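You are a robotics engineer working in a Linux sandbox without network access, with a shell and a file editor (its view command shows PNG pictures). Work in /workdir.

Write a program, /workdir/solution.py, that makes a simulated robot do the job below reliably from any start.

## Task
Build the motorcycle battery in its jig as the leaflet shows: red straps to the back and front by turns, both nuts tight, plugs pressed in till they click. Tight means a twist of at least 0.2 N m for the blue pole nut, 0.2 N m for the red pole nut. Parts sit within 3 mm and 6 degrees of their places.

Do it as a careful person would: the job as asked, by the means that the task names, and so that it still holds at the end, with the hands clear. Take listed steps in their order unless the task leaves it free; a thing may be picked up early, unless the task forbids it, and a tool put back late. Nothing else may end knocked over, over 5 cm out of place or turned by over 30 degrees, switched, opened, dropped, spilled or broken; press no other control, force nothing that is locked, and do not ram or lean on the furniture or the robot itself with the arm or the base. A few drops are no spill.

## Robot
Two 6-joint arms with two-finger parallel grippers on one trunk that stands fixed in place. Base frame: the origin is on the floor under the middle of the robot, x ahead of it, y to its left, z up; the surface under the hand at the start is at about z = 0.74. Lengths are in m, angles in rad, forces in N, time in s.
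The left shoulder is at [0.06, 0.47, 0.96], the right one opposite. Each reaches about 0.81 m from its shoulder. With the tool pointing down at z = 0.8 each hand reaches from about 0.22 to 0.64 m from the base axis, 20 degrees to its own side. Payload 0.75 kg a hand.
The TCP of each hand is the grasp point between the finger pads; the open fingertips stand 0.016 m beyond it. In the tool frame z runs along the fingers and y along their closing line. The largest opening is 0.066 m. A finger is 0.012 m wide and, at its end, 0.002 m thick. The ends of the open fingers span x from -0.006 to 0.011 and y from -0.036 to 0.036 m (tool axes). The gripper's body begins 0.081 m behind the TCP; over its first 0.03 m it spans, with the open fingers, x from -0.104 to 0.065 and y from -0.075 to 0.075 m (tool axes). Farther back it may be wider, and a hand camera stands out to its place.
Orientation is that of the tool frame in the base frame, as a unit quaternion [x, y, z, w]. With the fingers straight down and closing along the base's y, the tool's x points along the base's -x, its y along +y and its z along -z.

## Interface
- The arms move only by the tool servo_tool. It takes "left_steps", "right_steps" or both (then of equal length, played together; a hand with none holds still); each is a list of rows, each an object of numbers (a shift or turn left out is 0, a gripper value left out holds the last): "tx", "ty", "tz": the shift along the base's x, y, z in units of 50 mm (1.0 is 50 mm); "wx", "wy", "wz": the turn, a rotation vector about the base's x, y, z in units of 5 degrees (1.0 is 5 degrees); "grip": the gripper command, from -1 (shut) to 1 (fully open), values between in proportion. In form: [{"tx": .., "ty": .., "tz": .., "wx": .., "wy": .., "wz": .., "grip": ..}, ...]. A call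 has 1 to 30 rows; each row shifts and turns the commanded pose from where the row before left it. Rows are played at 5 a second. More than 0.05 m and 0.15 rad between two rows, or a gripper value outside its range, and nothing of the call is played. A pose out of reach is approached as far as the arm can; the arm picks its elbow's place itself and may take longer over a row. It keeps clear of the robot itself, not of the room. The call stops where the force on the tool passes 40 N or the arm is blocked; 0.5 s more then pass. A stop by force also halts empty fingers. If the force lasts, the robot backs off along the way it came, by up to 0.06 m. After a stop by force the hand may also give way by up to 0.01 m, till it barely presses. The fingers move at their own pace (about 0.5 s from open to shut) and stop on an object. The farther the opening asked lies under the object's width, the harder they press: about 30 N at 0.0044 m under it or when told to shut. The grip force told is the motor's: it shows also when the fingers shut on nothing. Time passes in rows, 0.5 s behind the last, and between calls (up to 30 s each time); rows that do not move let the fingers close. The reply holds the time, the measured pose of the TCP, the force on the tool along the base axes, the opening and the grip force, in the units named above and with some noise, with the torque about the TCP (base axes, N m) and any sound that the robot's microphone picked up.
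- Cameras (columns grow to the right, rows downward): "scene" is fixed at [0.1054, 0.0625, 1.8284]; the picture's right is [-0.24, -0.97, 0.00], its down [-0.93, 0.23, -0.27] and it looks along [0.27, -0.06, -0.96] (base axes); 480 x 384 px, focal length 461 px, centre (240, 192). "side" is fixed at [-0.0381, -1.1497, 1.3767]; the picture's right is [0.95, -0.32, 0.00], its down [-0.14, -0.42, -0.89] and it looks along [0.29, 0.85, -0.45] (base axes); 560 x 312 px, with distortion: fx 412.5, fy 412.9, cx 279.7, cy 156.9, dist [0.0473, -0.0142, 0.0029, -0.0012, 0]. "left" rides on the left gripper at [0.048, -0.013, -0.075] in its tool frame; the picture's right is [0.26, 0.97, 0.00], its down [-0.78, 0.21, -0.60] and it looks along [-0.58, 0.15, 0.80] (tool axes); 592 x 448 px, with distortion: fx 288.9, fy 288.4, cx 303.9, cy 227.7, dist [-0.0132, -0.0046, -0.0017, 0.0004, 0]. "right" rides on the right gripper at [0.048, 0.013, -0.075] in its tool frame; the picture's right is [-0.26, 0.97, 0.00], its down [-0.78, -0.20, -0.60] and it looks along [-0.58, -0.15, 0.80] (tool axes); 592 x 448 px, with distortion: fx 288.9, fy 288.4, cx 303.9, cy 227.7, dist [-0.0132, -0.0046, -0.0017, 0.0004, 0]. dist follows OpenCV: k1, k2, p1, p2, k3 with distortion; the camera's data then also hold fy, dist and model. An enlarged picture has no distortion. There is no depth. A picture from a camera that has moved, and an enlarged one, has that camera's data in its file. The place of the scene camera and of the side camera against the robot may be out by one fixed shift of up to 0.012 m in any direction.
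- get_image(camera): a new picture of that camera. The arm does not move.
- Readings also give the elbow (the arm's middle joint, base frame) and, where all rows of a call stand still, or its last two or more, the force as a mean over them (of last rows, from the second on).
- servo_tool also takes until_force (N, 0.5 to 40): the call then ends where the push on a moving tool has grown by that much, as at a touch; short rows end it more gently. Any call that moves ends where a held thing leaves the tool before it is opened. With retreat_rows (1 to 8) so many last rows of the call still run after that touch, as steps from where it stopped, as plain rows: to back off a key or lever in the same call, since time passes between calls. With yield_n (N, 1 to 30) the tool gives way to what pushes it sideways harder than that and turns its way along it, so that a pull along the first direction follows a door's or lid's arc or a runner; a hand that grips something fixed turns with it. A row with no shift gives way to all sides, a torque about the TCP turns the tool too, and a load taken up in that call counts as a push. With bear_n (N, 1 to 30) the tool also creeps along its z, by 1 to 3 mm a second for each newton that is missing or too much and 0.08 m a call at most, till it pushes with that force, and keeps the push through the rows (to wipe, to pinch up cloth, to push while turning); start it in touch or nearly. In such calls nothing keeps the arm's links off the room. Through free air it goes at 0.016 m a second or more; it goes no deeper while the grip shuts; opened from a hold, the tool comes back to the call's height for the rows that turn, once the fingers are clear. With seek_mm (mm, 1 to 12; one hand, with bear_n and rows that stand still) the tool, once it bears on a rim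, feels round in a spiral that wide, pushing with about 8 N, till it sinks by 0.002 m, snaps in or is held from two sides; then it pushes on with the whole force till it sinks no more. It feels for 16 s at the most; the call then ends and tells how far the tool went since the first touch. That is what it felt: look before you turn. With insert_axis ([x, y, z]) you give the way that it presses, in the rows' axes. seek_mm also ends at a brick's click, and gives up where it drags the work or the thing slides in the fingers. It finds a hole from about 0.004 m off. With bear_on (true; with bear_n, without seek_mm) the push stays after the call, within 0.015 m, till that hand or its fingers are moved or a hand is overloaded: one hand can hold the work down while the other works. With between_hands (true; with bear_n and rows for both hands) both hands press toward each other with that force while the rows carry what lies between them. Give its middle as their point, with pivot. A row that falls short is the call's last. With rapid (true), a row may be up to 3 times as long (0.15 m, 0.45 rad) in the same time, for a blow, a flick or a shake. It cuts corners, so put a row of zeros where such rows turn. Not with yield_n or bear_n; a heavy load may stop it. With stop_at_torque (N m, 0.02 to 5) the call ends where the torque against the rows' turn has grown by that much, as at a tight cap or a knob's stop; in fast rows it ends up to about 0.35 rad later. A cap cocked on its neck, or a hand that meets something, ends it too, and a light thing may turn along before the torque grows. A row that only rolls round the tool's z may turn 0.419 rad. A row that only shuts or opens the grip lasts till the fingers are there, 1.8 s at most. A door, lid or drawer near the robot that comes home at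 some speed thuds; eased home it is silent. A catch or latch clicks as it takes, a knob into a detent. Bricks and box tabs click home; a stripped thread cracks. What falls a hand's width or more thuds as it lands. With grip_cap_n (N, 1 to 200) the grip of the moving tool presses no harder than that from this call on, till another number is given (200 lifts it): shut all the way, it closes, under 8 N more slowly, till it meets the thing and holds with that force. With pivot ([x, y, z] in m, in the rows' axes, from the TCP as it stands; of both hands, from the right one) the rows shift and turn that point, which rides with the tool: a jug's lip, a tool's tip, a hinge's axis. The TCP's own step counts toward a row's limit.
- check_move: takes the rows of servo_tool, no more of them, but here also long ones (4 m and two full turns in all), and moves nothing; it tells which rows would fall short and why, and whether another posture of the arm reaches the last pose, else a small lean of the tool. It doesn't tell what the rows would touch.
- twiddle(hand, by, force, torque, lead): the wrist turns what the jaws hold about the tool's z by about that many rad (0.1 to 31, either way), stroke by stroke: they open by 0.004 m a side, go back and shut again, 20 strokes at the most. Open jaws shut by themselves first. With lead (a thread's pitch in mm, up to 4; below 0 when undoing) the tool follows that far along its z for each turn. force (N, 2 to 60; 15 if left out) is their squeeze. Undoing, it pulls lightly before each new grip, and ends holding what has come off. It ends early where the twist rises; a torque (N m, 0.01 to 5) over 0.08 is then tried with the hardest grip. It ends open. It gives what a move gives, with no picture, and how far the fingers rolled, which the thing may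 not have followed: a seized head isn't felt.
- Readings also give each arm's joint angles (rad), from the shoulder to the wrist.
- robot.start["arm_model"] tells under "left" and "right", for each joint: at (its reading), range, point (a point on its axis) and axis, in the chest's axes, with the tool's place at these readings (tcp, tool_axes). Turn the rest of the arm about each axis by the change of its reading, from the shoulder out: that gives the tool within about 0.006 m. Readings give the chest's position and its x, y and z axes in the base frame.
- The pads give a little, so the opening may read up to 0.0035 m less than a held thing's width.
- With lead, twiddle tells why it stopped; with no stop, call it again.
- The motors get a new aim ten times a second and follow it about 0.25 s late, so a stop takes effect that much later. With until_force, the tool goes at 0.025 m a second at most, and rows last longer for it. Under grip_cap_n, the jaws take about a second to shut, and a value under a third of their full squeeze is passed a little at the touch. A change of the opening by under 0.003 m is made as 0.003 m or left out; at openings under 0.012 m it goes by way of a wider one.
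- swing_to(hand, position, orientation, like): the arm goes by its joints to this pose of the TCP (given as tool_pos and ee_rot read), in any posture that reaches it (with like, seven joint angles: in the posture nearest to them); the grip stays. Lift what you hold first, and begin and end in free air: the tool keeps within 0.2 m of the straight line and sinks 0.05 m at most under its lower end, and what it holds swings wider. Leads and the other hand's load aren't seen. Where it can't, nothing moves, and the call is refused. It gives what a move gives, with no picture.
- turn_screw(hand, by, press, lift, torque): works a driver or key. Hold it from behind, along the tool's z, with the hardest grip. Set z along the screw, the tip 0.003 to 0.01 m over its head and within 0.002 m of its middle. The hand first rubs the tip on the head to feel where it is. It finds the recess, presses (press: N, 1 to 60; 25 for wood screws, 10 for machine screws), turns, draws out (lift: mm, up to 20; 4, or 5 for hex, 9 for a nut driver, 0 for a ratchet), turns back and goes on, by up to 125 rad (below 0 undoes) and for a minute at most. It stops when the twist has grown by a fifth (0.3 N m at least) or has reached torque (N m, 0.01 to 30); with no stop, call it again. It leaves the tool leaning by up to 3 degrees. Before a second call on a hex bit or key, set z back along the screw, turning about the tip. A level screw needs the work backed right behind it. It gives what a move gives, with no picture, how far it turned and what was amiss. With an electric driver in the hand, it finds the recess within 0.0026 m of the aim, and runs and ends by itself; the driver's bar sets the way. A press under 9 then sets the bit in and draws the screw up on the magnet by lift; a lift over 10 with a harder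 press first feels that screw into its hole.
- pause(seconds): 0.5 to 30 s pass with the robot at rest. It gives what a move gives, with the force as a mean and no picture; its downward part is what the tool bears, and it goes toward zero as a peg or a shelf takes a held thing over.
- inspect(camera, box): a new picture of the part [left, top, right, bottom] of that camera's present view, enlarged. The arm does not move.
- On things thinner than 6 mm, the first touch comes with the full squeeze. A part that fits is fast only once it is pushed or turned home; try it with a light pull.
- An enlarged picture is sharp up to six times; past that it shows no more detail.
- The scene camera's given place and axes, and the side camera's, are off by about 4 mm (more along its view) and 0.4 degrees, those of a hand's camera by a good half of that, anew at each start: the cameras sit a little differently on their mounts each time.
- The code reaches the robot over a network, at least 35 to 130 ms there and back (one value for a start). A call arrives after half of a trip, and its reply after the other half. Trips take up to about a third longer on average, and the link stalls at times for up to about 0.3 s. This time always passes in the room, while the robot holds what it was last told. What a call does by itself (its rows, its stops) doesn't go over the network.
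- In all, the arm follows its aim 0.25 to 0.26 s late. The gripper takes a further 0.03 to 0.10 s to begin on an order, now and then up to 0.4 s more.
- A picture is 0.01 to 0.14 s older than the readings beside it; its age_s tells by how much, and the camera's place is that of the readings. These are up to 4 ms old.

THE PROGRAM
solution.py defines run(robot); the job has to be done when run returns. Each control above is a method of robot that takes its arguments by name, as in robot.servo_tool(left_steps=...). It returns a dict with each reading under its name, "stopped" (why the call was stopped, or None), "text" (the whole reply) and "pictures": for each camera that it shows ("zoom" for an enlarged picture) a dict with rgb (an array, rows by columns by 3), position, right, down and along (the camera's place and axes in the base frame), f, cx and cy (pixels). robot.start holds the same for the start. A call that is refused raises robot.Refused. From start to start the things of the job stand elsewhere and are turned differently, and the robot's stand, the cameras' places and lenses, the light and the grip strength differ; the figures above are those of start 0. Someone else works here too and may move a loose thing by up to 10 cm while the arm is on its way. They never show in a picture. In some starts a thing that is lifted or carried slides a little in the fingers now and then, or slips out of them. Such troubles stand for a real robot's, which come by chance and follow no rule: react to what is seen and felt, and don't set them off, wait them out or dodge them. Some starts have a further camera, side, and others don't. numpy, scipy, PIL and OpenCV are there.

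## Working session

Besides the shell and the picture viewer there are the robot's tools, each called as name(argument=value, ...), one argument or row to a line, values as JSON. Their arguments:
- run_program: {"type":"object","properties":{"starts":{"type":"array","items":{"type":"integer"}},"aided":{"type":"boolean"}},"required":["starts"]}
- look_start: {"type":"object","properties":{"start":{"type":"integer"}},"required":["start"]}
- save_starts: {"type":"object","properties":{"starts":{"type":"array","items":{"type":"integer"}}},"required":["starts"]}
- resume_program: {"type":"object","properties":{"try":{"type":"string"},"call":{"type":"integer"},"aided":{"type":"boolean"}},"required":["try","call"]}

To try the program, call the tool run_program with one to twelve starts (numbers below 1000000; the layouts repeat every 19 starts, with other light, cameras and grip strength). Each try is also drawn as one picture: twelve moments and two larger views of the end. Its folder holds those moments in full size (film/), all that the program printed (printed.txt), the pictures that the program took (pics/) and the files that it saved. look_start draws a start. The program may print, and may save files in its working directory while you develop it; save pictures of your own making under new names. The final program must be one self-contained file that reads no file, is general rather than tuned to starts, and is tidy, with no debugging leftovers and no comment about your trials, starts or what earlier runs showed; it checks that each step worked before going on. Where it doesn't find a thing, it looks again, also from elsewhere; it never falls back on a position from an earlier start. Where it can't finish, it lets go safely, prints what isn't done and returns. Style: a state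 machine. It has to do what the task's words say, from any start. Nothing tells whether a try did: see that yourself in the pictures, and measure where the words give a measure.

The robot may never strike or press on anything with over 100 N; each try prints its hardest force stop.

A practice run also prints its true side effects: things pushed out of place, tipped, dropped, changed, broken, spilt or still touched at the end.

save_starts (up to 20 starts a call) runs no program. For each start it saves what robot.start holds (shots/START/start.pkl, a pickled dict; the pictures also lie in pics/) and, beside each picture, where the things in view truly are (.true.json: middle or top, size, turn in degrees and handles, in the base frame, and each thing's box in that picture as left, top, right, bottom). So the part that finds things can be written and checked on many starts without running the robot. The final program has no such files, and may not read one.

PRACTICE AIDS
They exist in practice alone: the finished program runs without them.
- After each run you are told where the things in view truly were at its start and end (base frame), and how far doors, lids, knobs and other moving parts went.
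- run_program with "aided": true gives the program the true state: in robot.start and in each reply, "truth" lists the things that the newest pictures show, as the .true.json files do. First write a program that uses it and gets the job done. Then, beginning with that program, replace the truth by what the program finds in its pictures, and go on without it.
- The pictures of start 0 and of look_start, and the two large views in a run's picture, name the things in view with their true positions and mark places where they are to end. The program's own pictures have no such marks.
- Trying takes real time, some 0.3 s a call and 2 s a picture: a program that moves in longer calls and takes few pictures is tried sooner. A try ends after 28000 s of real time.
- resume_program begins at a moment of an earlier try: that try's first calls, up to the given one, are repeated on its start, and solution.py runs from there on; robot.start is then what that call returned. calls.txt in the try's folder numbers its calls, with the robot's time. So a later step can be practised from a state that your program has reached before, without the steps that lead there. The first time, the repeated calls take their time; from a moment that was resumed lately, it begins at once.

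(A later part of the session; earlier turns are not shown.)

```bash
cd /workdir; cat src/s3_vision.py src/s4_models.py
```

```text
# ---------------------------------------------------------------- matching shapes to pictures

ANY, BRIGHT, DARK, RED, BLUE, YELLOW, GREEN, NOT_GREEN, NOT_BLUE = range(9)

PAD = 80

# score: the share of a shape's edges that is found; evidence also grows with their number.
Fit = namedtuple('Fit', 'pose score evidence information')


def channels(rgb):
    """What is higher inside an edge of each kind than outside it."""
    r, g, b = rgb[..., 0], rgb[..., 1], rgb[..., 2]
    total = r + g + b + 0.2
    light = 0.35 * np.log(total)
    green = (2 * g - r - b) / total
    blue = (b - r) / total
    return np.stack([light, light, -light, (r - np.maximum(g, b)) / total, blue,
                     1.3 * (0.65 * r + 0.35 * g - b) / total, green, -green, -blue], -1)


class Shape:
    """Points on the edges of a thing, and the solids with which it hides them.

    A row holds a point, the edge's direction, the way into the thing, the kind of edge and
    two face normals: the edge shows where just one of those faces is turned to the eye.
    A round thing has a spin: how far it may have to be turned about its axis to fit.
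    """

    def __init__(self, *placed):
        self.rows = np.zeros((0, 16))
        self.solids = []
        self.spin = None
        for shape, pose in placed:
            rows = shape.rows.copy()
            rows[:, :3] = apply(pose, rows[:, :3])
            for k in (3, 6, 10, 13):
                rows[:, k:k + 3] = rows[:, k:k + 3] @ pose[:3, :3].T
            self.rows = np.r_[self.rows, rows]
            self.solids += [(solid, back @ inverse(pose)) for solid, back in shape.solids]

    def add(self, solid):
        self.solids.append((solid, np.eye(4)))

    def line(self, a, b, inward, kind, count, faces=(UP, -UP)):
        a, b = np.array(a, float), np.array(b, float)
        t = (np.arange(count)[:, None] + 1) / (count + 1)
        rest = np.r_[unit(b - a), inward, kind, faces[0], faces[1]]
        self.rows = np.r_[self.rows, np.c_[a + (b - a) * t, np.tile(rest, (count, 1))]]

    def rectangle(self, x, y, z, kind, counts):
        for k in (0, 1):
            self.line((x[0], y[k], z), (x[1], y[k], z), (0, 1 - 2 * k, 0), kind, counts[0])
            self.line((x[k], y[0], z), (x[k], y[1], z), (1 - 2 * k, 0, 0), kind, counts[1])

    def circle(self, centre, radius, kind, count=20, axes=np.eye(3)):
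        for d in polygon(0, 0, 0, 1, count) @ axes.T:
            along = np.cross(axes[:, 2], d) * MM
            self.line(centre + radius * d - along, centre + radius * d + along, -d, kind, 1)

    def outline(self, layers, kind, around=1, upward=3):
        """The silhouette of a convex body given as polygons, one above the other."""
        layers = np.array(layers)
        ahead = np.roll(layers, -1, 1)
        sides = unit(np.cross(ahead[:-1] - layers[:-1], layers[1:] - layers[:-1]))
        ends = np.broadcast_to(UP, sides[:1].shape)
        faces = np.r_[-ends, sides, ends]
        around = np.broadcast_to(around, layers.shape[1])
        upward = np.broadcast_to(upward, len(sides))
        for i, j in np.ndindex(layers.shape[:2]):
            pair = faces[i, j], faces[i + 1, j]
            self.line(layers[i, j], ahead[i, j], -pair[0] - pair[1], kind, around[j], pair)
            if i < len(sides):
                pair = sides[i, j - 1], sides[i, j]
                self.line(layers[i, j], layers[i + 1, j], -pair[0] - pair[1], kind, upward[i], pair)

    def body(self, layers, kind, around=1, upward=3):
        self.outline(layers, kind, around, upward)
        self.add(Solid(layers))

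    def cloud(self):
        return np.concatenate([apply(inverse(back), solid.cloud()) for solid, back in self.solids])

    def hides(self, points, eye, margin):
        hidden = np.zeros(len(points), bool)
        for solid, back in self.solids:
            hidden |= solid.hides(apply(back, points), apply(back, eye), margin)
        return hidden


class View:
    """One picture, freed of distortion, with its camera's pose in the world."""

    def __init__(self, picture, camera=None):
        self.focal = np.array([picture['f'], picture.get('fy', picture['f'])])
        self.centre = np.array([picture['cx'], picture['cy']]) - 0.5
        rgb = picture['rgb']
        if 'dist' in picture:
            matrix = np.r_[np.c_[np.diag(self.focal), self.centre], [[0, 0, 1]]]
            rgb = cv2.undistort(rgb, matrix, np.array(picture['dist'], float))
        self.image = rgb.astype(np.float32) / 255
        self.size = np.array(rgb.shape[1::-1])
        self.camera = told_pose(picture) if camera is None else camera
        self.blockers = []
        self.known_slopes = {}

    def pixels(self, points):
        X = apply(inverse(self.camera), points)
        return X[..., :2] / np.maximum(X[..., 2:], 1e-4) * self.focal + self.centre

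    def scale(self, point):
        """Pixels to the metre at a point."""
        return self.focal[0] / np.linalg.norm(point - self.camera[:3, 3])

    def on_level(self, pixels, z):
        """Where the rays through these pixels meet the level z."""
        flat = (np.asarray(pixels) - self.centre) / self.focal
        rays = np.concatenate([flat, np.ones_like(flat[..., :1])], -1) @ self.camera[:3, :3].T
        return self.camera[:3, 3] + rays * (z - self.camera[2, 3]) / rays[..., 2:]

    def sees(self, points, border=4):
        u = self.pixels(points)
        seen = ((u > border) & (u < self.size - 1 - border)).all(-1)
        for shape, pose, margin in self.blockers:
            back = inverse(pose)
            seen[seen] = ~shape.hides(apply(back, points[seen]), apply(back, self.camera[:3, 3]), margin)
        return seen

    def showing(self, shape, pose):
        """Which of the shape's edge points can be seen."""
        eye = apply(inverse(pose), self.camera[:3, 3])
        rows = shape.rows
        toward = unit(eye - rows[:, :3])
        shown = (toward * rows[:, 10:13]).sum(1) * (toward * rows[:, 13:16]).sum(1) < 0
        shown[shown] = self.sees(apply(pose, rows[shown, :3]))
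        shown[shown] = ~shape.hides((rows[:, :3] + 0.7 * MM * toward)[shown], eye, -0.2 * MM)
        return shown

    def normals(self, rows, pose):
        u, along, inside = (self.pixels(apply(pose, rows[:, :3] + 1e-4 * d))
                            for d in (0, rows[:, 3:6], rows[:, 6:9]))
        across = unit(along - u)[:, ::-1] * (-1, 1)
        return u, across * np.where((across * (inside - u)).sum(1) < 0, -1, 1)[:, None]

    def match(self, u, across, kinds, reach):
        """For each point the distance to the likeliest edge across it, and that edge's weight."""
        steps = np.arange(-np.ceil(reach) - 4, np.ceil(reach) + 5)
        profile = 0
        for aside in (-1.5, 0, 1.5):
            at = (u + aside * across[:, ::-1] * (-1, 1))[:, None] + across[:, None] * steps[:, None]
            profile += cv2.remap(self.image, np.float32(at), None, cv2.INTER_LINEAR,
                                 borderMode=cv2.BORDER_REPLICATE) / 3
        slopes = gaussian_filter1d(channels(profile), 0.9, axis=1, order=1, mode='nearest')
        slopes[..., ANY] = np.sqrt(slopes[..., ANY] ** 2 + 0.5 * (slopes[..., [RED, BLUE, GREEN]] ** 2).sum(-1))
        each = np.arange(len(u))
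        g = slopes[each, :, kinds]
        peaks = (g >= np.roll(g, 1, 1)) & (g > np.roll(g, -1, 1)) & (g > 0.004) & (np.abs(steps) <= reach + 1)
        merit = peaks * np.sqrt(np.clip(g, 0, 0.06)) * np.exp(-(steps / reach) ** 2)
        best = np.clip(merit.argmax(1), 1, len(steps) - 2)
        a, b, c = (g[each, best + k] for k in (-1, 0, 1))
        distance = steps[best] + np.clip(0.5 * (a - c) / np.minimum(a - 2 * b + c, -1e-9), -1, 1)
        return distance, peaks[each, best] * np.clip(b / 0.02, 0, 1)

    def jacobian(self, rows, pose, across):
        """Pixels across each edge for a twist of the thing in its own axes."""
        T = inverse(self.camera) @ pose
        X = apply(T, rows[:, :3])
        scaled = across * self.focal / X[:, 2:]
        g = np.c_[scaled, -(scaled * X[:, :2]).sum(1) / X[:, 2]] @ T[:3, :3]
        return np.c_[g, np.cross(rows[:, :3], g)]

    def fit(self, shape, expected, covariance, pose):
        """Pulls the shape onto the picture's edges, beginning at a pose."""
        blur = float(np.clip(self.scale(pose[:3, 3]) / 4000, 1, 2))
        prior = np.linalg.inv(covariance + 1e-12 * np.eye(6))
        if shape.spin is not None:
            prior = block_diag(np.linalg.inv(covariance[:5, :5]), (shape.spin + 1e-4) ** -2)
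        for turn, reach in enumerate(blur * np.array([8, 6, 4, 3, 2, 2])):
            if turn in (0, 2):
                rows = shape.rows[self.showing(shape, pose)]
            if len(rows) < 10:
                return Fit(expected, 0.0, -np.inf, np.zeros((6, 6)))
            u, across = self.normals(rows, pose)
            distance, weight = self.match(u, across, rows[:, 9].astype(int), reach)
            J = self.jacobian(rows, pose, across)
            pull = prior @ untwist(inverse(expected) @ pose)
            step = np.zeros(6)
            for width in (reach, reach / 2, max(0.6 * blur, reach / 4)):
                w = 0.3 * weight / (1 + ((distance - J @ step) / width) ** 2) ** 2 / blur ** 2
                information = J.T @ (J * w[:, None])
                step = np.linalg.solve(information + prior, J.T @ (w * distance) - pull)
            pose = pose @ twist(step)
        hits = weight * np.exp(-((distance - J @ step) / blur) ** 2)
        if shape.spin is not None:
            pose = pose @ frame(R=rot_z(-untwist(inverse(expected) @ pose)[5]))
        return Fit(pose, hits.mean(), (hits - 0.3).sum(), information)

    def slopes(self, cell):
        """The slopes of each channel, down and to the right, in the picture made so many times smaller."""
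        if cell not in self.known_slopes:
            small = channels(cv2.GaussianBlur(self.image, (0, 0), max(1.0, 0.7 * cell))[::cell, ::cell])
            self.known_slopes[cell] = [np.pad(g.transpose(2, 0, 1), ((0, 0), (PAD, PAD), (PAD, PAD)))
                                       for g in np.gradient(small, axis=(0, 1))]
        return self.known_slopes[cell]

    def guesses(self, shape, pose, reach, rolls, scales):
        """The merits and poses at which the shape, shifted in the picture by up to reach pixels, meets most edges."""
        rows = shape.rows[self.showing(shape, pose)]
        count = len(rows)
        if count < 10:
            return []
        rows = rows[::count // 300 + 1]
        kinds = rows[:, 9].astype(int)
        u, across = self.normals(rows, pose)
        cell = max(1, round(reach / 16))
        m = int(reach / cell) + 1
        down, right = (sliding_window_view(g, (2 * m + 1,) * 2, (1, 2)) for g in self.slopes(cell))
        middle = u.mean(0)
        X = apply(inverse(self.camera) @ pose, rows[:, :3].mean(0))
        found = []
        for roll, scale in itertools.product(rolls, scales):
            R = rot_z(roll)[:2, :2]
            x, y = np.round(((u - middle) @ R.T * scale + middle) / cell).astype(int).T + PAD - m
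            nx, ny = np.float32(R @ across.T)[..., None, None]
            slope = nx * right[kinds, y, x] + ny * down[kinds, y, x]
            slope[kinds == ANY] = np.abs(slope[kinds == ANY])
            merit = (np.clip(slope, -0.01, 0.03).mean(0) - 0.004) * np.sqrt(count)
            peaks = np.argwhere(merit == cv2.dilate(merit, np.ones((5, 5))))
            for y, x in sorted(peaks, key=lambda peak: -merit[tuple(peak)])[:3]:
                ray = unit(np.r_[X[:2] / X[2] + cell * np.array([x - m, y - m]) / self.focal, 1])
                change = frame(R=rot(np.cross(unit(X), ray))) @ frame(X * (1 / scale - 1), rot(unit(X) * roll))
                found.append((merit[y, x], self.camera @ change @ inverse(self.camera) @ pose))
        return found

    def search(self, shape, poses, covariance, reach, rolls=(0,), scales=(1,), count=3):
        """The best fit within reach, in metres, of any of some poses."""
        guesses = [(merit, pose, start) for pose in poses for merit, start in
                   self.guesses(shape, pose, reach * self.scale(apply(pose, shape.rows[:, :3].mean(0))), rolls, scales)]
        starts = [guess[1:] for guess in sorted(guesses, key=lambda guess: -guess[0])[:count]]
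        return max((self.fit(shape, pose, covariance, start @ frame(R=rot_z(spin)))
                    for pose, start in starts + [(poses[0], poses[0])] for spin in {0, shape.spin or 0}),
                   key=lambda fit: fit.evidence)

    def patches(self, colour, size):
        """The middles of patches of a colour that are about so many pixels across, the clearest first."""
        r, g, b = np.moveaxis(self.image, -1, 0)
        tint = {RED: r - np.maximum(g, b) - np.maximum(g - b, 0), GREEN: g - np.maximum(r, b),
                BLUE: b - np.maximum(r, g), YELLOW: np.minimum(r, g) - b - np.abs(r - g) / 2}[colour] / (r + g + b + 0.2)
        near = cv2.GaussianBlur(tint, (0, 0), size / 4)
        merit = np.minimum(near, near - cv2.GaussianBlur(tint, (0, 0), size))
        peaks = np.argwhere((merit == cv2.dilate(merit, np.ones((int(size) | 1,) * 2))) & (merit > 0.02))
        return [peak[::-1] for peak in sorted(peaks, key=lambda peak: -merit[tuple(peak)])]


def told_pose(picture):
    u, _, v = np.linalg.svd(np.c_[picture['right'], picture['down'], picture['along']])
    return frame(picture['position'], u @ v)


# ---------------------------------------------------------------- what things look like

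FINGERTIP = np.array([3.3, 0, 15.6]) * MM       # middle of the fingers' ends, in the tool's axes

# The case stands on the table with its front toward -x and the minus end toward +y.
CASE_X, CASE_Y, RIM, CASE_FLOOR = 36.75 * MM, 70.25 * MM, 107.5 * MM, 10.5 * MM
JIG_X, JIG_Y, JIG_TOP = 59.5 * MM, 99.5 * MM, 6 * MM
CELL_Y = (2.5 - np.arange(6)) * 23 * MM


def finger_solids(opening):
    sections = ((15.6, -1.6, 8.3, 0, 1.6), (-32, -19, 20, 4, 24), (-50, -27, 27, 5, 26), (-80, -18, 18, 8, 26))
    return [Solid([(x * MM, side * (opening / 2 + y * MM), z * MM)
                   for z, x0, x1, y0, y1 in sections for x in (x0, x1) for y in (y0, y1)])
            for side in (-1, 1)]


def hand_shape(opening):
    """The outline of the fingertips as the hand's own camera sees it."""
    shape = Shape()
    for side in (-1, 1):
        back, front, outer, back_up, outer_up = (
            (x * MM, side * (opening / 2 + y * MM), z * MM) for x, y, z in
            ((-1.6, 0, 15.6), (8.3, 0, 15.6), (8.3, 1.6, 15.6), (-11.6, 2.7, -13), (11.3, 9.9, -1.1)))
        shape.line(back, front, (0, side, -1), DARK, 10)
        shape.line(back, back_up, (0, side, 0), DARK, 16)
        shape.line(outer, outer_up, (-1, 0, 0), DARK, 12)
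    return shape


def hand_shadow(opening):
    shape = Shape()
    for solid in finger_solids(opening):
        shape.add(solid)
    return shape


def case_shape():
    shape = Shape()
    shape.rectangle((-CASE_X, CASE_X), (-CASE_Y, CASE_Y), RIM, BRIGHT, (24, 46))
    for y in CELL_Y:
        shape.rectangle((-34.25 * MM, 34.25 * MM), (y - 10.25 * MM, y + 10.25 * MM), RIM, DARK, (14, 4))
    for x, y in itertools.product((-CASE_X, CASE_X), (-CASE_Y, CASE_Y)):
        shape.line((x, y, 0.032), (x, y, RIM), (-x, -y, 0), ANY, 20)
    shape.rectangle((-JIG_X, JIG_X), (-JIG_Y, JIG_Y), JIG_TOP, BRIGHT, (30, 50))
    for y, kind in ((53.5 * MM, BLUE), (-53.5 * MM, RED)):
        shape.circle(np.array([-CASE_X, y, 80.3 * MM]), 9.5 * MM, kind, 16, rot_y(np.pi / 2))
    shape.add(box((-CASE_X, -CASE_Y, 0), (CASE_X, CASE_Y, RIM)))
    shape.add(box((-JIG_X, -JIG_Y, 0), (JIG_X, JIG_Y, JIG_TOP)))
    for end in (-1, 1):
        shape.add(box((-0.024, end * CASE_Y, 0), (0.024, end * (CASE_Y + 0.013), 0.026)))
        for y in (-0.043, 0.043):
            shape.add(box((end * CASE_X, y - 0.011, 0), (end * (CASE_X + 0.013), y + 0.011, 0.026)))
    return shape


# Every part has its origin in the middle of its foot. A group has its red strap toward +x.
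STRAP_X, POST_TOP = 19 * MM, 141 * MM


def post_shape():
    """The brass end of a post, with the origin in its top."""
    shape = Shape()
    shape.body([polygon(0, 0, z * MM, r * MM, 20) for z, r in ((-13, 4), (-1.5, 4), (0, 3.1))], YELLOW, 1, (10, 1))
    shape.circle(np.zeros(3), 3.1 * MM, ANY, 12)
    return shape


def group_shape(post):
    """Post is +1 for one on the red strap, -1 for one on the grey strap, 0 for none."""
    shape = Shape((post_shape(), frame((post * STRAP_X, 0, POST_TOP)))) if post else Shape()
    shape.body([oblong((-32.8, 32.8), (-6.7, 6.7), z) * MM for z in (0, 90)], BLUE, (14, 0, 14, 0), 18)
    for y in ((-9, -7.3), (7.3, 9)):
        shape.body([oblong((-31, 31), y, z) * MM for z in (0, 87)], NOT_BLUE, (16, 0, 16, 0), 18)
    for side, lug in ((1, 5), (-1, 9)):
        layers = [oblong((side * 19 - 5.7 + c, side * 19 + 5.7 - c), (c - 7.7, 7.7 - c), z) * MM
                  for z, c in ((96.6, 0), (107, 0), (108, 1))]
        shape.outline(layers, RED if side > 0 else ANY, 5, (4, 0))
        shape.add(Solid(layers))
        shape.add(box(np.array([side * 19 - 5, -lug, 86]) * MM, np.array([side * 19 + 5, lug, 97]) * MM))
    if post:
        shape.circle(np.array([post * STRAP_X, 0, 110 * MM]), 7.5 * MM, BRIGHT)
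        shape.add(column(post * STRAP_X, 0, 7.5 * MM, 108 * MM, 110 * MM))
        shape.add(column(post * STRAP_X, 0, 4 * MM, 110 * MM, 128 * MM))
    return shape


COVER_TOP, RIDGE_TOP, RIDGE_X = 24 * MM, 36 * MM, 21 * MM


def cover_shape():
    """It lies as on the case: the ridge toward +x, the minus end toward +y."""
    shape = Shape()
    shape.body([oblong((-40.5, 40.5), (-74, 74), z) * MM for z in (0, 24)], DARK, (14, 24, 14, 24), 4)
    shape.rectangle((8 * MM, 34 * MM), (-74 * MM, 74 * MM), RIDGE_TOP, ANY, (4, 24))
    shape.add(box((8 * MM, -74 * MM, COVER_TOP), (34 * MM, 74 * MM, RIDGE_TOP)))
    for y in CELL_Y:
        shape.circle(np.array([RIDGE_X, y, RIDGE_TOP]), 5.2 * MM, DARK, 14)
    for end, kind in ((1, BLUE), (-1, RED)):
        shape.circle(np.array([-STRAP_X, end * CELL_Y[0], COVER_TOP]), 5.15 * MM, DARK, 14)
        shape.circle(np.array([-STRAP_X, end * 34.4 * MM, COVER_TOP]), 9 * MM, kind)
    return shape


def ring_shape(radius, bore, height, kind):
    shape = Shape()
    shape.body([polygon(0, 0, z * MM, radius * MM, 32) for z in (0, height)], kind, 1, 4)
    for z in (0, height):
        shape.circle(z * MM * UP, radius * MM, ANY, 24)
        shape.circle(z * MM * UP, bore * MM, DARK, 24)
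    return shape


def nut_shape(kind):
    """A twelve-sided head on a round collar."""
    shape = Shape()
    head = [polygon(0, 0, z * MM, 12.5 * MM, 12) @ rot_z(15 * DEG) for z in (4, 15)]
    shape.body(head, kind, 3, 4)
    shape.body([polygon(0, 0, z * MM, 8 * MM) for z in (0, 4)], ANY, 1, 2)
    for a, b in zip(head[1], np.roll(head[1], -1, 0)):
        shape.line(a, b, -(a + b) * (1, 1, 0), ANY, 3)
    shape.circle(np.zeros(3), 8 * MM, ANY, 24)
    for z in (0, 15):
        shape.circle(z * MM * UP, 4.2 * MM, DARK, 24)
    return shape


def plug_shape():
    shape = Shape()
    shape.body([polygon(0, 0, z * MM, r * MM, 32) for z, r in ((11, 8.8), (23.2, 8.8), (24, 8))], YELLOW, 1, (6, 0))
    shape.body([polygon(0, 0, z * MM, r * MM, 16) for z, r in ((0, 3.3), (3, 4.8), (11, 4.8))], YELLOW, 1, (2, 4))
    shape.circle(24 * MM * UP, 8 * MM, ANY, 16)
    return shape


def leaflet_shape():
    """The origin is in the middle of its lower edge."""
    corners = np.array([(0, -210, 2), (0, 210, 2), (156, 210, 270), (156, -210, 270)]) * MM
    face = unit(np.array([-270, 0, 156]))
    shape = Shape()
    for a, b in zip(corners, np.roll(corners, -1, 0)):
        shape.line(a, b, corners.mean(0) - (a + b) / 2, BRIGHT, 40, (face, -face))
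    shape.add(Solid([corners, corners * (1, 1, 0) + (0.002, 0, 0)]))
    return shape


CASE, LEAFLET, POST = case_shape(), leaflet_shape(), post_shape()

# What a part is supplied in: its foot's height there, and about that foot the holder and what hides the part.
Holder = namedtuple('Holder', 'height solid screen')
RACK = Holder(6 * MM, box((-0.04, -0.024, -0.006), (0.04, 0.024, 0.026)), box((-0.04, -0.011, -0.006), (0.04, 0.011, 0.07)))
TRAY = Holder(7 * MM, box((-0.02, -0.02, -0.007), (0.02, 0.02, 0.0105)), box((-0.02, -0.02, -0.007), (0.02, 0.02, 0.01)))


class Kind:
    """A sort of part; sizes are given in mm and angles in degrees.

    grip: where the fingertips take it; width: how wide it is there; mark: the colour and place of
    a patch by which it is first noticed; holds: the turns and slides of a hand that holds it
    (any turn, for a round part); sides: how it may lie, as turns from upright; squeeze: the grip
    force in N; pad: where, across the fingertip, it is held; spin: see Shape.
    """

    def __init__(self, name, shape, grip, width, mark, holds=None, sides=((0, 90, 0),),
                 holder=None, squeeze=200, pad=3.3, spin=0):
        self.name, self.shape, self.grip, self.width = name, shape, np.array(grip) * MM, width * MM
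        self.colour, self.mark = mark[0], np.array(mark[1:]) * MM
        self.round = holds is None
        self.sure = 0.64 if self.round else 0.46        # the score from which a fit is trusted
        self.holds = np.array(holds or [(turn, 0) for turn in range(0, 360, 15)]) * (DEG, MM)
        self.squeeze, self.pad = squeeze, np.r_[pad * MM, FINGERTIP[1:]]
        self.cloud = shape.cloud()
        self.middle = (self.cloud.min(0) + self.cloud.max(0)) / 2
        self.rests = [np.eye(4)]
        for side in sides:
            pose = frame(R=rot(np.array(side) * DEG)) @ frame(-self.middle)
            self.rests.append(raised(pose, -apply(pose, self.cloud)[:, 2].min()))
        self.holder, self.supplied = holder, Shape((shape, np.eye(4)))
        if holder:
            self.supplied.add(holder.screen)
        shape.spin = self.supplied.spin = spin * DEG if self.round else None

    def grasp(self, turn, slide, lean):
        """The tool's pose in the part's axes. A leaning finger puts its lower corner to the grip."""
        R = hand_axes(turn, lean)
        point = self.grip + (0, slide, 5 * MM * abs(np.sin(lean))) + 4.5 * MM * R[:, 2] * (1, 1, 0)
        return frame(point - R @ self.pad, R)


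MINUS, PLAIN, PLUS = (
    Kind(name, group_shape(post), (0, 0, 94.5), 49.6, (RED, 19, 0, 104), ((90, 0), (-90, 0)),
         ((90, 0, 0), (-90, 0, 0)), RACK)
    for name, post in (('minus end group', -1), ('plate group', 0), ('plus end group', 1)))
COVER = Kind('cover', cover_shape(), (21, 0, 26.5), 26, (RED, -19, -34.4, 24),
             list(itertools.product((90, -90), (0, 23, -23, 46, -46))), ())
SEAL = Kind('seal', ring_shape(10.5, 4.5, 8, GREEN), (0, 0, 2), 21, (GREEN, 0, 0, 4), squeeze=9)
BUSH = Kind('bush', ring_shape(8.5, 4.4, 9, YELLOW), (0, 0, 2.5), 17, (YELLOW, 0, 0, 4.5))
BLUE_NUT, RED_NUT = (
    Kind(name, nut_shape(colour), (0, 0, 5), 24.2, (colour, 0, 0, 10), sides=((0, 90, 0), (0, 180, 0)), pad=1, spin=15)
    for name, colour in (('blue nut', BLUE), ('red nut', RED)))
PLUG = Kind('plug', plug_shape(), (0, 0, 14.5), 17.6, (YELLOW, 0, 0, 17), sides=((0, 90, 0), (0, 180, 0)), holder=TRAY)
GROUPS, NUTS = (MINUS, PLAIN, PLUS), (BLUE_NUT, RED_NUT)
KINDS = GROUPS + NUTS + (COVER, SEAL, BUSH, PLUG)


# ---------------------------------------------------------------- the leaflet's steps

COVER_SEAT = frame((0, 0, 101 * MM))
POST_END = CASE_FLOOR + POST_TOP
PITCH = 1.25 * MM
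TIGHT = 0.33            # N m at the wrist, with a margin over what the leaflet asks

# seat: the part's place in the case's axes; entry: its height over the seat when it first meets
# what guides it; depth: how far it must sink from there to be in; catch: how far off it still goes in.
Step = namedtuple('Step', 'name kind seat entry depth catch')


def leaflet_steps(far_end):
    """The plugs go in from the far end of their row on, so that the hand never passes over one."""
    steps = [Step(f'{kind.name} in cell {cell + 1}', kind, frame((0, CELL_Y[cell], CASE_FLOOR), rot_z(cell % 2 * np.pi)),
                  RIM - CASE_FLOOR, 6 * MM, 2 * MM)
             for kind, cell in ((MINUS, 0), (PLAIN, 2), (PLAIN, 4), (PLAIN, 1), (PLAIN, 3), (PLUS, 5))]
    steps.append(Step('cover', COVER, COVER_SEAT, 29 * MM, 6 * MM, 2 * MM))
    for kinds, height, depth in (((SEAL, SEAL), 125, 3.5), ((BUSH, BUSH), 133, 3.5), (NUTS, 142, 4)):
        steps += [Step(f'{kind.name} on the {pole} post', kind, frame((-STRAP_X, y, height * MM)),
                       POST_END - height * MM, depth * MM, 1.5 * MM)
                  for kind, pole, y in zip(kinds, ('minus', 'plus'), CELL_Y[[0, 5]])]
    return steps + [Step(f'plug in cell {cell + 1}', PLUG, frame((RIDGE_X, CELL_Y[cell], 126 * MM)), 11 * MM, 5 * MM, 1.7 * MM)
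                    for cell in np.argsort(-far_end * CELL_Y)]
```

```bash
cd /workdir; cat src/s5_look.py src/s6_plan.py
```

```text
# ---------------------------------------------------------------- looking

class SceneCamera:
    def __init__(self, robot):
        self.robot, self.name = robot, 'scene'

    def camera(self):
        return told_pose(self.robot.start['pictures']['scene'])


def look(eye, points=None):
    """A picture from a hand or the scene camera, enlarged to these points if any are given."""
    whole = View(eye.robot.start['pictures'][eye.name], eye.camera())
    if points is not None:
        u = np.clip(whole.pixels(np.reshape(points, (-1, 3))), 0, whole.size)
        half = whole.size / 2 * max(1 / 5, ((np.ptp(u, axis=0) + 24) / whole.size).max())
    if points is None or half[0] > 0.4 * whole.size[0]:
        picture = eye.robot.get_image(camera=eye.name)['pictures'][eye.name]
    else:
        middle = np.clip((u.min(0) + u.max(0)) / 2, half, whole.size - half)
        corners = [int(round(v)) for v in (*(middle - half), *(middle + half))]
        picture = eye.robot.inspect(camera=eye.name, box=corners)['pictures']['zoom']
    view = View(picture, eye.camera())
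    if isinstance(eye, Arm):
        view.blockers.append((hand_shadow(eye.opening), eye.tool(), 1.2 * MM))
    return view


def around(shape, pose, spare):
    """Points that span a shape with some room to spare."""
    points = apply(pose, shape.rows[:, :3])
    return np.concatenate([points + spare * np.array(side) for side in itertools.product((-1, 1), repeat=3)])


def seen_from(arm, pose):
    """Covariance, in a thing's own axes, of where it shows given the doubt about the camera."""
    return carried(inverse(pose) @ frame(arm.camera()[:3, 3]), arm.camera_covariance())


def resting(kind, pose, level, height, tilt, turn):
    """Covariance, in its own axes, of a part's pose from the doubts in mm and degrees along the world's."""
    return carried(frame(kind.middle, pose[:3, :3].T),
                   spread(np.array([level, level, height]) * MM, np.array([tilt, tilt, turn]) * DEG))


def refind(view, part, reach):
    """Fits a part near its pose. It is taken to lie flat unless it clearly rests on something."""
    flat, propped = (view.search(part.shape, [part.pose], resting(part.kind, part.pose, 6, height, tilt, 6), reach)
                     for height, tilt in ((1.2, 0.7), (6, 6)))
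    change = difference(propped.pose, flat.pose)
    apart = abs(change[2]) > 4 * MM or np.linalg.norm(change[3:5]) > 3 * DEG
    return propped if apart and propped.score > flat.score + 0.1 else flat


def sort_of_group(view, part):
    """Which of the groups, which differ only in their posts, best fits the picture."""
    covariance = resting(part.kind, part.pose, 1, 1, 1, 1)
    return max(GROUPS, key=lambda kind: view.fit(Part(kind, None, part.supplied).shape, part.pose, covariance, part.pose).evidence
               + 4 * (kind is part.kind))


def on_table(xs, ys, yaws):
    return [frame((x, y, TABLE), rot_z(yaw * DEG)) for x, y, yaw in itertools.product(xs, ys, yaws)]


def find_case(scene):
    level = spread((0.05, 0.05, 0.0005), (0.002, 0.002, 0.1))
    poses = on_table(np.arange(0.33, 0.7, 0.08), np.arange(-0.24, 0.33, 0.08), range(-24, 25, 8))
    rough = look(scene).search(CASE, poses, level, 0.05, count=8)
    return look(scene, around(CASE, rough.pose, 0.03)).search(CASE, [rough.pose], level, 0.03, count=6)


def find_leaflet(eye, case):
    view = look(eye)
    view.blockers.append((CASE, case, 0))
    poses = on_table(case[0, 3] + np.arange(0.12, 0.35, 0.07), case[1, 3] + np.arange(-0.21, 0.22, 0.07), range(-27, 28, 3))
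    return view.search(LEAFLET, poses, spread((0.05, 0.05, 0.002), (0.002, 0.01, 0.05)), 0.045, count=8)


def find_fingers(arm):
    """Measures how the camera sits on the hand from the fingertips in its picture; gives a score too."""
    shape, tool = hand_shape(arm.opening), arm.camera() @ inverse(arm.mount)
    view = look(arm, around(shape, tool, 2 * MM))
    view.blockers = []
    fit = view.search(shape, [tool], carried(frame(arm.mount[:3, 3]), spread(2.5 * MM, 0.25 * DEG)), 6 * MM)
    return fit.score, inverse(fit.pose) @ view.camera


def sight_case(arm, case):
    """Looks at the case and adds what that tells about the arm to its calibration."""
    if len(arm.sightings) < 2:
        view = look(arm)
        fit = view.search(CASE, [case], seen_from(arm, case), 0.07, np.arange(-9, 10, 3) * DEG, (0.93, 1, 1.07), 6)
    else:
        view = look(arm, around(CASE, case, 0))
        fit = view.search(CASE, [case], seen_from(arm, case), 0.03 if len(arm.sightings) < 5 else 0.015, count=4)
    if fit.score > 0.4:
        camera = case @ inverse(fit.pose) @ view.camera
        covariance = carried(moved(case, -camera[:3, 3]), np.linalg.inv(fit.information + np.eye(6)))
        arm.sightings.append((arm.q, camera, covariance))
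        arm.calibrate()


def lookouts(arm, case, aims, random):
    """Safe and easy poses of the tool in which its camera has one of the aims clear of the fingers."""
    sight = unit(np.array([-0.27, -0.1 * arm.side, 1]))
    for aim in aims:
        eye = np.array([random.uniform(0.18, case[0, 3] + 0.08), -arm.side * random.uniform(-0.15, 0.5),
                        random.uniform(0.97, 1.12)])
        ray, level = unit(aim - eye), rot_z(random.uniform(-1.7, 1.7))[:, 1]
        if np.linalg.norm(aim - eye) < 0.48 and ray[2] < -0.5:
            R = Rotation.align_vectors([ray, level], [sight, (0, 1, 0)], weights=(1000, 1))[0].as_matrix()
            tool = frame(eye - R @ arm.lens[:3, 3], R)
            if tool[2, 3] > 0.965 and tool[0, 3] > 0.2 and tool[2, 1] ** 2 < 0.4 and arm.strain(tool) < 0.7:
                yield tool


def calibration_poses(arm, case, random):
    """Yields, one after the other, the views of the case that tell most about the arm."""
    aim = case[:3, 3] + 0.07 * UP
    poses = list(lookouts(arm, case, [aim] * 1700, random))
    senses = np.array([arm.sensitivity(arm.joints_for(tool)) for tool in poses])
    distances = np.array([np.linalg.norm(tool[:3, 3] - aim) for tool in poses])
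    while poses:
        gain = np.linalg.slogdet(senses @ arm.doubt @ senses.transpose(0, 2, 1) + spread(0.6 * MM, 0.15 * DEG))[1]
        effort = [np.abs(difference(tool, arm.tool())[3:]).max() for tool in poses]
        best = np.argmax(gain - 0.4 * np.array(effort) - distances * (20 if len(arm.sightings) < 2 else 3))
        senses, distances = np.delete(senses, best, 0), np.delete(distances, best)
        yield poses.pop(best)


def survey_poses(arms, table, near, random):
    """Yields the arm and pose that best show what has not been seen yet, most of all near a point."""
    spots = table.case[:3, 3] + list(itertools.product(np.arange(-0.22, 0.33, 0.025), np.arange(-0.6, 0.6, 0.025), [0.01]))
    wanted = np.exp(-(np.linalg.norm((spots - near)[:, :2] / (0.25, 0.5), axis=1)) ** 2)
    choices, qualities = [], []
    for arm in arms:
        view = View(arm.robot.start['pictures'][arm.name])
        for tool in lookouts(arm, table.case, random.choice(spots, 2000), random):
            if tool[2, 2] < -0.75:
                view.camera = tool @ arm.lens
                view.blockers = [(hand_shadow(MAX_OPENING), tool, 2 * MM), (CASE, table.case, 0.01), (LEAFLET, table.leaflet, 0)]
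                steep = unit(view.camera[:3, 3] - spots)[:, 2]
                choices.append((arm, tool))
                qualities.append(view.sees(spots, 25) * np.clip((steep - 0.6) / 0.25, 0, 1))
    while True:
        best = np.argmax(np.dot(qualities, wanted))
        wanted *= 1 - 0.85 * qualities.pop(best)
        yield choices.pop(best)


def explanations(view, table, pixel, colour):
    """For each kind and way of lying, the part that best explains a patch of colour, and its fit."""
    for kind in (kind for kind in KINDS if kind.colour == colour):
        for rest, level in itertools.product(kind.rests, table.levels(view, pixel)):
            upright = tilt_of(rest) < 0.1
            supplied = upright and kind.holder is not None and level == TABLE
            mark = view.on_level(pixel, level + apply(rest, kind.mark)[2] + (kind.holder.height if supplied else 0))
            if not table.has_room(view, mark) or level > TABLE and not kind.round:
                continue
            lever = np.linalg.norm((apply(rest, kind.cloud) - apply(rest, kind.mark))[:, :2], axis=1).max()
            yaws = [0] if kind.round and abs(rest[2, 2]) > 0.9 else np.arange(0, 2 * np.pi, min(0.26, 6 * MM / lever))
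            poses = [frame(mark, rot_z(yaw) @ rest[:3, :3]) @ frame(-kind.mark) for yaw in yaws]
            part = Part(kind, None, supplied)
            fit = view.search(part.shape, poses, resting(kind, rest, 6, 1, 0.5, 6), 7 * MM)
            part.pose = fit.pose
            yield part, fit


def scan(eye, table, missing, leeway):
    """Adds the missing parts that show from here to the table; the leeway admits poorer fits."""
    view = look(eye)
    fingers = view.blockers
    size = 0.018 * view.focal[0] / (view.camera[2, 3] - TABLE)
    for colour in (RED, GREEN, BLUE, YELLOW):
        for pixel in view.patches(colour, size):
            if not any(kind.colour == colour for kind in missing()):
                break
            view.blockers = fingers + table.blockers()
            rivals = sorted((pair for pair in explanations(view, table, pixel, colour) if pair[1].score > 0.3),
                            key=lambda pair: -pair[1].evidence)[:4]
            if not rivals:
                continue
            close = look(eye, around(rivals[0][0].shape, rivals[0][0].pose, 0.012))
            close.blockers += table.blockers()
            part, fit = max(((part, refind(close, part, 4 * MM)) for part, _ in rivals), key=lambda pair: pair[1].evidence)
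            if fit.score > part.kind.sure - leeway and fit.evidence > 12 and part.kind in missing():
                part.pose = fit.pose
                table.add(part)


# ---------------------------------------------------------------- the table, and ways to move things

TRAVEL = TABLE + 0.18           # height at which the lowest point of hand and load passes over all else
TABLE_FRONT = -0.19             # how far the table can be used in front of the case's middle
HAND_BODY = [box((-0.027, -0.076, -0.112), (0.027, 0.076, -0.079)),
             box((0.02, -0.028, -0.125), (0.068, 0.028, -0.071)),
             box((-0.105, -0.026, -0.14), (-0.02, 0.026, -0.086)),
             column(0, 0, 0.045, -0.25, -0.11)]
HAND_CLOUD = np.concatenate([solid.cloud(0.012) for solid in finger_solids(0.04) + HAND_BODY])
LEANS = sorted(np.arange(-135, 136, 5) * DEG, key=abs)
MAX_SLANT = 56 * DEG

# grasp: the tool's pose in the part's axes; target: where the part is to go; last: whether that is its seat.
Move = namedtuple('Move', 'cost arm part lean grasp target last')
NO_MOVE = Move(np.inf, None, None, None, None, None, False)


class Part:
    def __init__(self, kind, pose, supplied=False):
        self.kind, self.pose, self.supplied = kind, pose, supplied
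        self.fitted = self.on_thread = False
        self.failures = []          # arms and leans with which moving it went wrong

    @property
    def shape(self):
        return self.kind.supplied if self.supplied else self.kind.shape


class Table:
    """What is known to stand on the table."""

    def __init__(self, case, leaflet):
        self.case, self.leaflet = case, leaflet
        self.parts = []
        walls = CASE.cloud()
        walls = np.r_[walls[walls[:, 2] < RIM - MM], CASE.rows[:, :3]]
        self.fixed = np.r_[apply(case, walls), apply(leaflet, LEAFLET.solids[0][0].cloud(6 * MM))]

    def add(self, part):
        self.parts.append(part)
        if part.supplied:
            self.fixed = np.r_[self.fixed, apply(part.pose, part.kind.holder.solid.cloud())]

    def obstacles(self, but):
        return np.concatenate([self.fixed] + [apply(part.pose, part.kind.cloud)
                                              for part in self.parts if part is not but])

    def blockers(self, but=()):
        """The shapes that may hide others, but for some parts or shapes."""
        things = [(part.kind.shape, part.pose) for part in self.parts if part not in but]
        return [(shape, pose, 0.3 * MM) for shape, pose in things + [(CASE, self.case), (LEAFLET, self.leaflet)]
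                if shape not in but]

    def levels(self, view, pixel):
        """The heights of the surfaces on which a thing that shows at a pixel may lie."""
        heights = [TABLE]
        for cover in (part for part in self.parts if part.kind is COVER):
            for top, low, high in ((COVER_TOP, -0.04, 0.008), (RIDGE_TOP, 0.008, 0.034)):
                x, y, _ = apply(inverse(cover.pose), view.on_level(pixel, cover.pose[2, 3] + top + 6 * MM))
                if low < x < high and abs(y) < 0.074 and cover.fitted:
                    heights.append(cover.pose[2, 3] + top)
        return heights

    def has_room(self, view, point):
        """Whether a point is over the table and clear of all that is known."""
        return (0.15 < point[0] < 0.85 and abs(point[1]) < 0.7 and unit(view.camera[:3, 3] - point)[2] > 0.45
                and view.sees(point[None] + 3 * MM * np.r_[np.eye(3)[:2], -np.eye(3)[:2]], 8).all())

    def free_spots(self, part, rest, yaws):
        """Poses with room around them in which the part can be put down between the arms."""
        cell, corner = 4 * MM, np.array([0.1, -0.5])
        free = np.ones((180, 250), bool)
        taken = np.clip((self.obstacles(part)[:, :2] - corner) / cell, 0, (179, 249)).astype(int)
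        free[taken[:, 0], taken[:, 1]] = False
        free[:int((max(0.22, self.case[0, 3] + TABLE_FRONT) - corner[0]) / cell)] = False
        room = distance_transform_edt(free) * cell
        places = np.array(list(itertools.product(np.arange(0.26, 0.66, 0.012), np.arange(-0.3, 0.3, 0.012))))
        for yaw in np.arange(yaws) * 2 * np.pi / yaws:
            pose = frame(R=rot_z(yaw)) @ rest
            footprint = np.unique(np.round(apply(pose, part.kind.cloud)[:, :2] / (2 * cell)), axis=0) * 2 * cell
            cells = ((places[:, None] + footprint - corner) / cell).astype(int)
            gap = room[cells[..., 0], cells[..., 1]].min(1)
            for y in (-0.12, -0.04, 0.04, 0.12):
                best = np.argmax(np.where(gap > 0.014, np.minimum(gap, 0.05), -1)
                                 - 0.2 * np.linalg.norm(places - (0.32, y), axis=1))
                if gap[best] > 0.014:
                    yield Stance(self, part, moved(pose, (*places[best], TABLE)))


def clearance(tool, solids, points):
    """The least distance of the hand from some points."""
    local, least = apply(inverse(tool), points), 0.012
    for solid in solids:
        near = local[((local > solid.points.min(0) - least) & (local < solid.points.max(0) + least)).all(1)]
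        least = min(least, solid.distance(near).min(initial=least))
    return least


def trunk_gap(arm, tool):
    """How far the hand, where the robot reckons it to be, stays from the robot's own trunk."""
    if tool[0, 3] > 0.38:
        return 0.1
    x, y, z = apply(arm.chain(arm.joints_for(tool))[0], HAND_CLOUD).T
    return min(np.maximum(x - 0.18, z - 0.83).min(), np.max([x - 0.15, 0.36 - abs(y), z - 0.95], axis=0).min())


def hover(arm, tool, height, point=FINGERTIP):
    """The pose raised, and tipped toward the shoulder about a point of the tool if it is too far."""
    tool = raised(tool, height)
    pivot = apply(tool, point)
    tip = turned_about(pivot, rot(unit(np.cross(UP, arm.shoulder - pivot)) * DEG))
    for _ in range(35):
        if arm.stretch(tool) < 0.598:
            break
        tool = tip @ tool
    return tool


class Stance:
    """A pose of a part, from which it has to go straight up by so much, and how it can be held there."""

    def __init__(self, table, part, pose, rise=0.03, gap=12 * MM):
        self.table, self.part, self.pose, self.rise = table, part, pose, rise
        self.fingers = finger_solids(min(part.kind.width + gap, MAX_OPENING))
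        self.efforts = functools.cache(self.efforts)

    def points(self):
        points = self.table.obstacles(self.part)
        return points[np.linalg.norm(points - self.pose[:3, 3] - 0.1 * UP, axis=1) < 0.27]

    def efforts(self, arm, lean):
        """What speaks against each of the part's holds."""
        kind = self.part.kind
        return np.array([self.effort(arm, self.pose @ kind.grasp(turn, slide, lean)) + abs(slide) / 0.04
                         for turn, slide in kind.holds])

    def effort(self, arm, tool, slack=0.0):
        """What speaks against a pose of the tool here; slack widens the limits."""
        slant = np.arccos(np.clip(-tool[2, 2], -1, 1))
        if slant > MAX_SLANT + slack / 3 or abs(tool[2, 1]) > 0.13 + slack:
            return np.inf
        strain = max(arm.strain(tool), arm.strain(raised(tool, self.rise)))
        if strain >= 1 + slack or (strain := max(strain, (0.03 - trunk_gap(arm, tool)) / 0.02)) >= 1 + slack:
            return np.inf
        above = hover(arm, tool, 0.07)
        fingers = clearance(tool, self.fingers, self.points)
        body = min(clearance(tool, HAND_BODY, self.points),
                   apply(tool, HAND_CLOUD[HAND_CLOUD[:, 2] < -0.06])[:, 2].min() - TABLE,
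                   clearance(above, self.fingers + HAND_BODY, self.points) if above[2, 2] != tool[2, 2] else 1)
        if fingers < (0.5 - 10 * slack) * MM or body < (3 - 10 * slack) * MM:
            return np.inf
        return (0.5 * (slant / (25 * DEG)) ** 2 + 2 * strain ** 2
                + 2 * max(0, 1 - fingers / (5 * MM)) ** 2 + 3 * max(0, 1 - body / (12 * MM)) ** 2)


def best_move(arms, start, end, limit=np.inf):
    """The easiest way for one arm to take a part from one stance to another, if it costs less than the limit."""
    part, kind, best = start.part, start.part.kind, NO_MOVE
    tilts = np.array([tilt_of(start.pose), tilt_of(end.pose)])
    for lean, arm in itertools.product(LEANS, arms):
        slants = np.abs(abs(lean) - tilts)
        if slants.max() > MAX_SLANT or 0.5 * (slants ** 2).sum() / (25 * DEG) ** 2 > min(limit, best.cost):
            continue
        warned = sum(3 for failed in part.failures if failed[0] is arm and abs(failed[1] - lean) < 8 * DEG)
        picks = start.efforts(arm, lean) + (0.3 if lean < 0 else 0) + warned
        if picks.min() >= min(limit, best.cost):
            continue
        places = end.efforts(arm, lean)
        i, j = (picks.argmin(), places.argmin()) if kind.round else [(picks + places).argmin()] * 2
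        if picks[i] + places[j] < min(limit, best.cost):
            target = end.pose @ frame(R=rot_z(kind.holds[j, 0] - kind.holds[i, 0]))
            best = Move(picks[i] + places[j], arm, part, lean, kind.grasp(*kind.holds[i], lean), target, False)
    return best


def best_relay(arms, start, spots, onward, best=NO_MOVE):
    """The first move, if any is better than the best so far, by way of a spot from which the way costs onward."""
    for spot in spots:
        first = best_move(arms, start, spot, best.cost)
        if first.arm:
            cost = first.cost + onward(spot, best.cost - first.cost)
            best = first._replace(cost=cost) if cost < best.cost else best
    return best


def plan(table, arms, parts, goal):
    """The first move on the easiest way to bring one of some like parts to a goal, by way of the table if need be."""
    kind = parts[0].kind
    detour = 7.0 if kind.holder else 4.0
    starts = [Stance(table, part, part.pose)
              for part in sorted(parts, key=lambda part: np.linalg.norm((part.pose - goal.pose)[:2, 3]))]
    best = NO_MOVE
    for start in starts:
        move = best_move(arms, start, goal, best.cost - 0.5)
        best = move._replace(last=True) if move.arm else best
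    for start in starts:
        if best.cost < detour:
            break
        spots = list(table.free_spots(start.part, kind.rests[0], 1 if kind.round else 12))
        to_goal = functools.cache(lambda spot: detour + best_move(arms, spot, goal).cost)
        best = best_relay(arms, start, spots, lambda spot, limit: to_goal(spot), best)
        for rest in kind.rests if best.arm is None else ():
            if tilt_of(rest) < min(tilt_of(start.pose) + 0.3, 2):
                best = best_relay(arms, start, table.free_spots(start.part, rest, 12), lambda spot, limit: detour + best_relay(
                    arms, spot, spots, lambda second, _: to_goal(second), NO_MOVE._replace(cost=limit)).cost, best)
        if best.arm:
            break
    return best


def best_stroke(table, arms, nut):
    """The arm, its lean and the highest and lowest turn between which it can best screw a nut on."""
    stance, turns = Stance(table, nut, nut.pose, 0.015, 9 * MM), nut.kind.holds[:, 0]
    best = 0, None
    for lean, arm in itertools.product(np.arange(0, 51, 5) * DEG, arms):
        easy = np.tile(stance.efforts(arm, lean) < 1.7 + 0.5 * (lean / (25 * DEG)) ** 2, 2)
        for first in range(len(turns)):
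            count = np.argmin(np.r_[easy[first:first + len(turns) - 3], False]) - 1
            merit = count / (1 + (lean / (30 * DEG)) ** 2)
            if merit > best[0]:
                best = merit, (arm, lean, turns[first] + count * turns[1], turns[first])
    return best[1]
```

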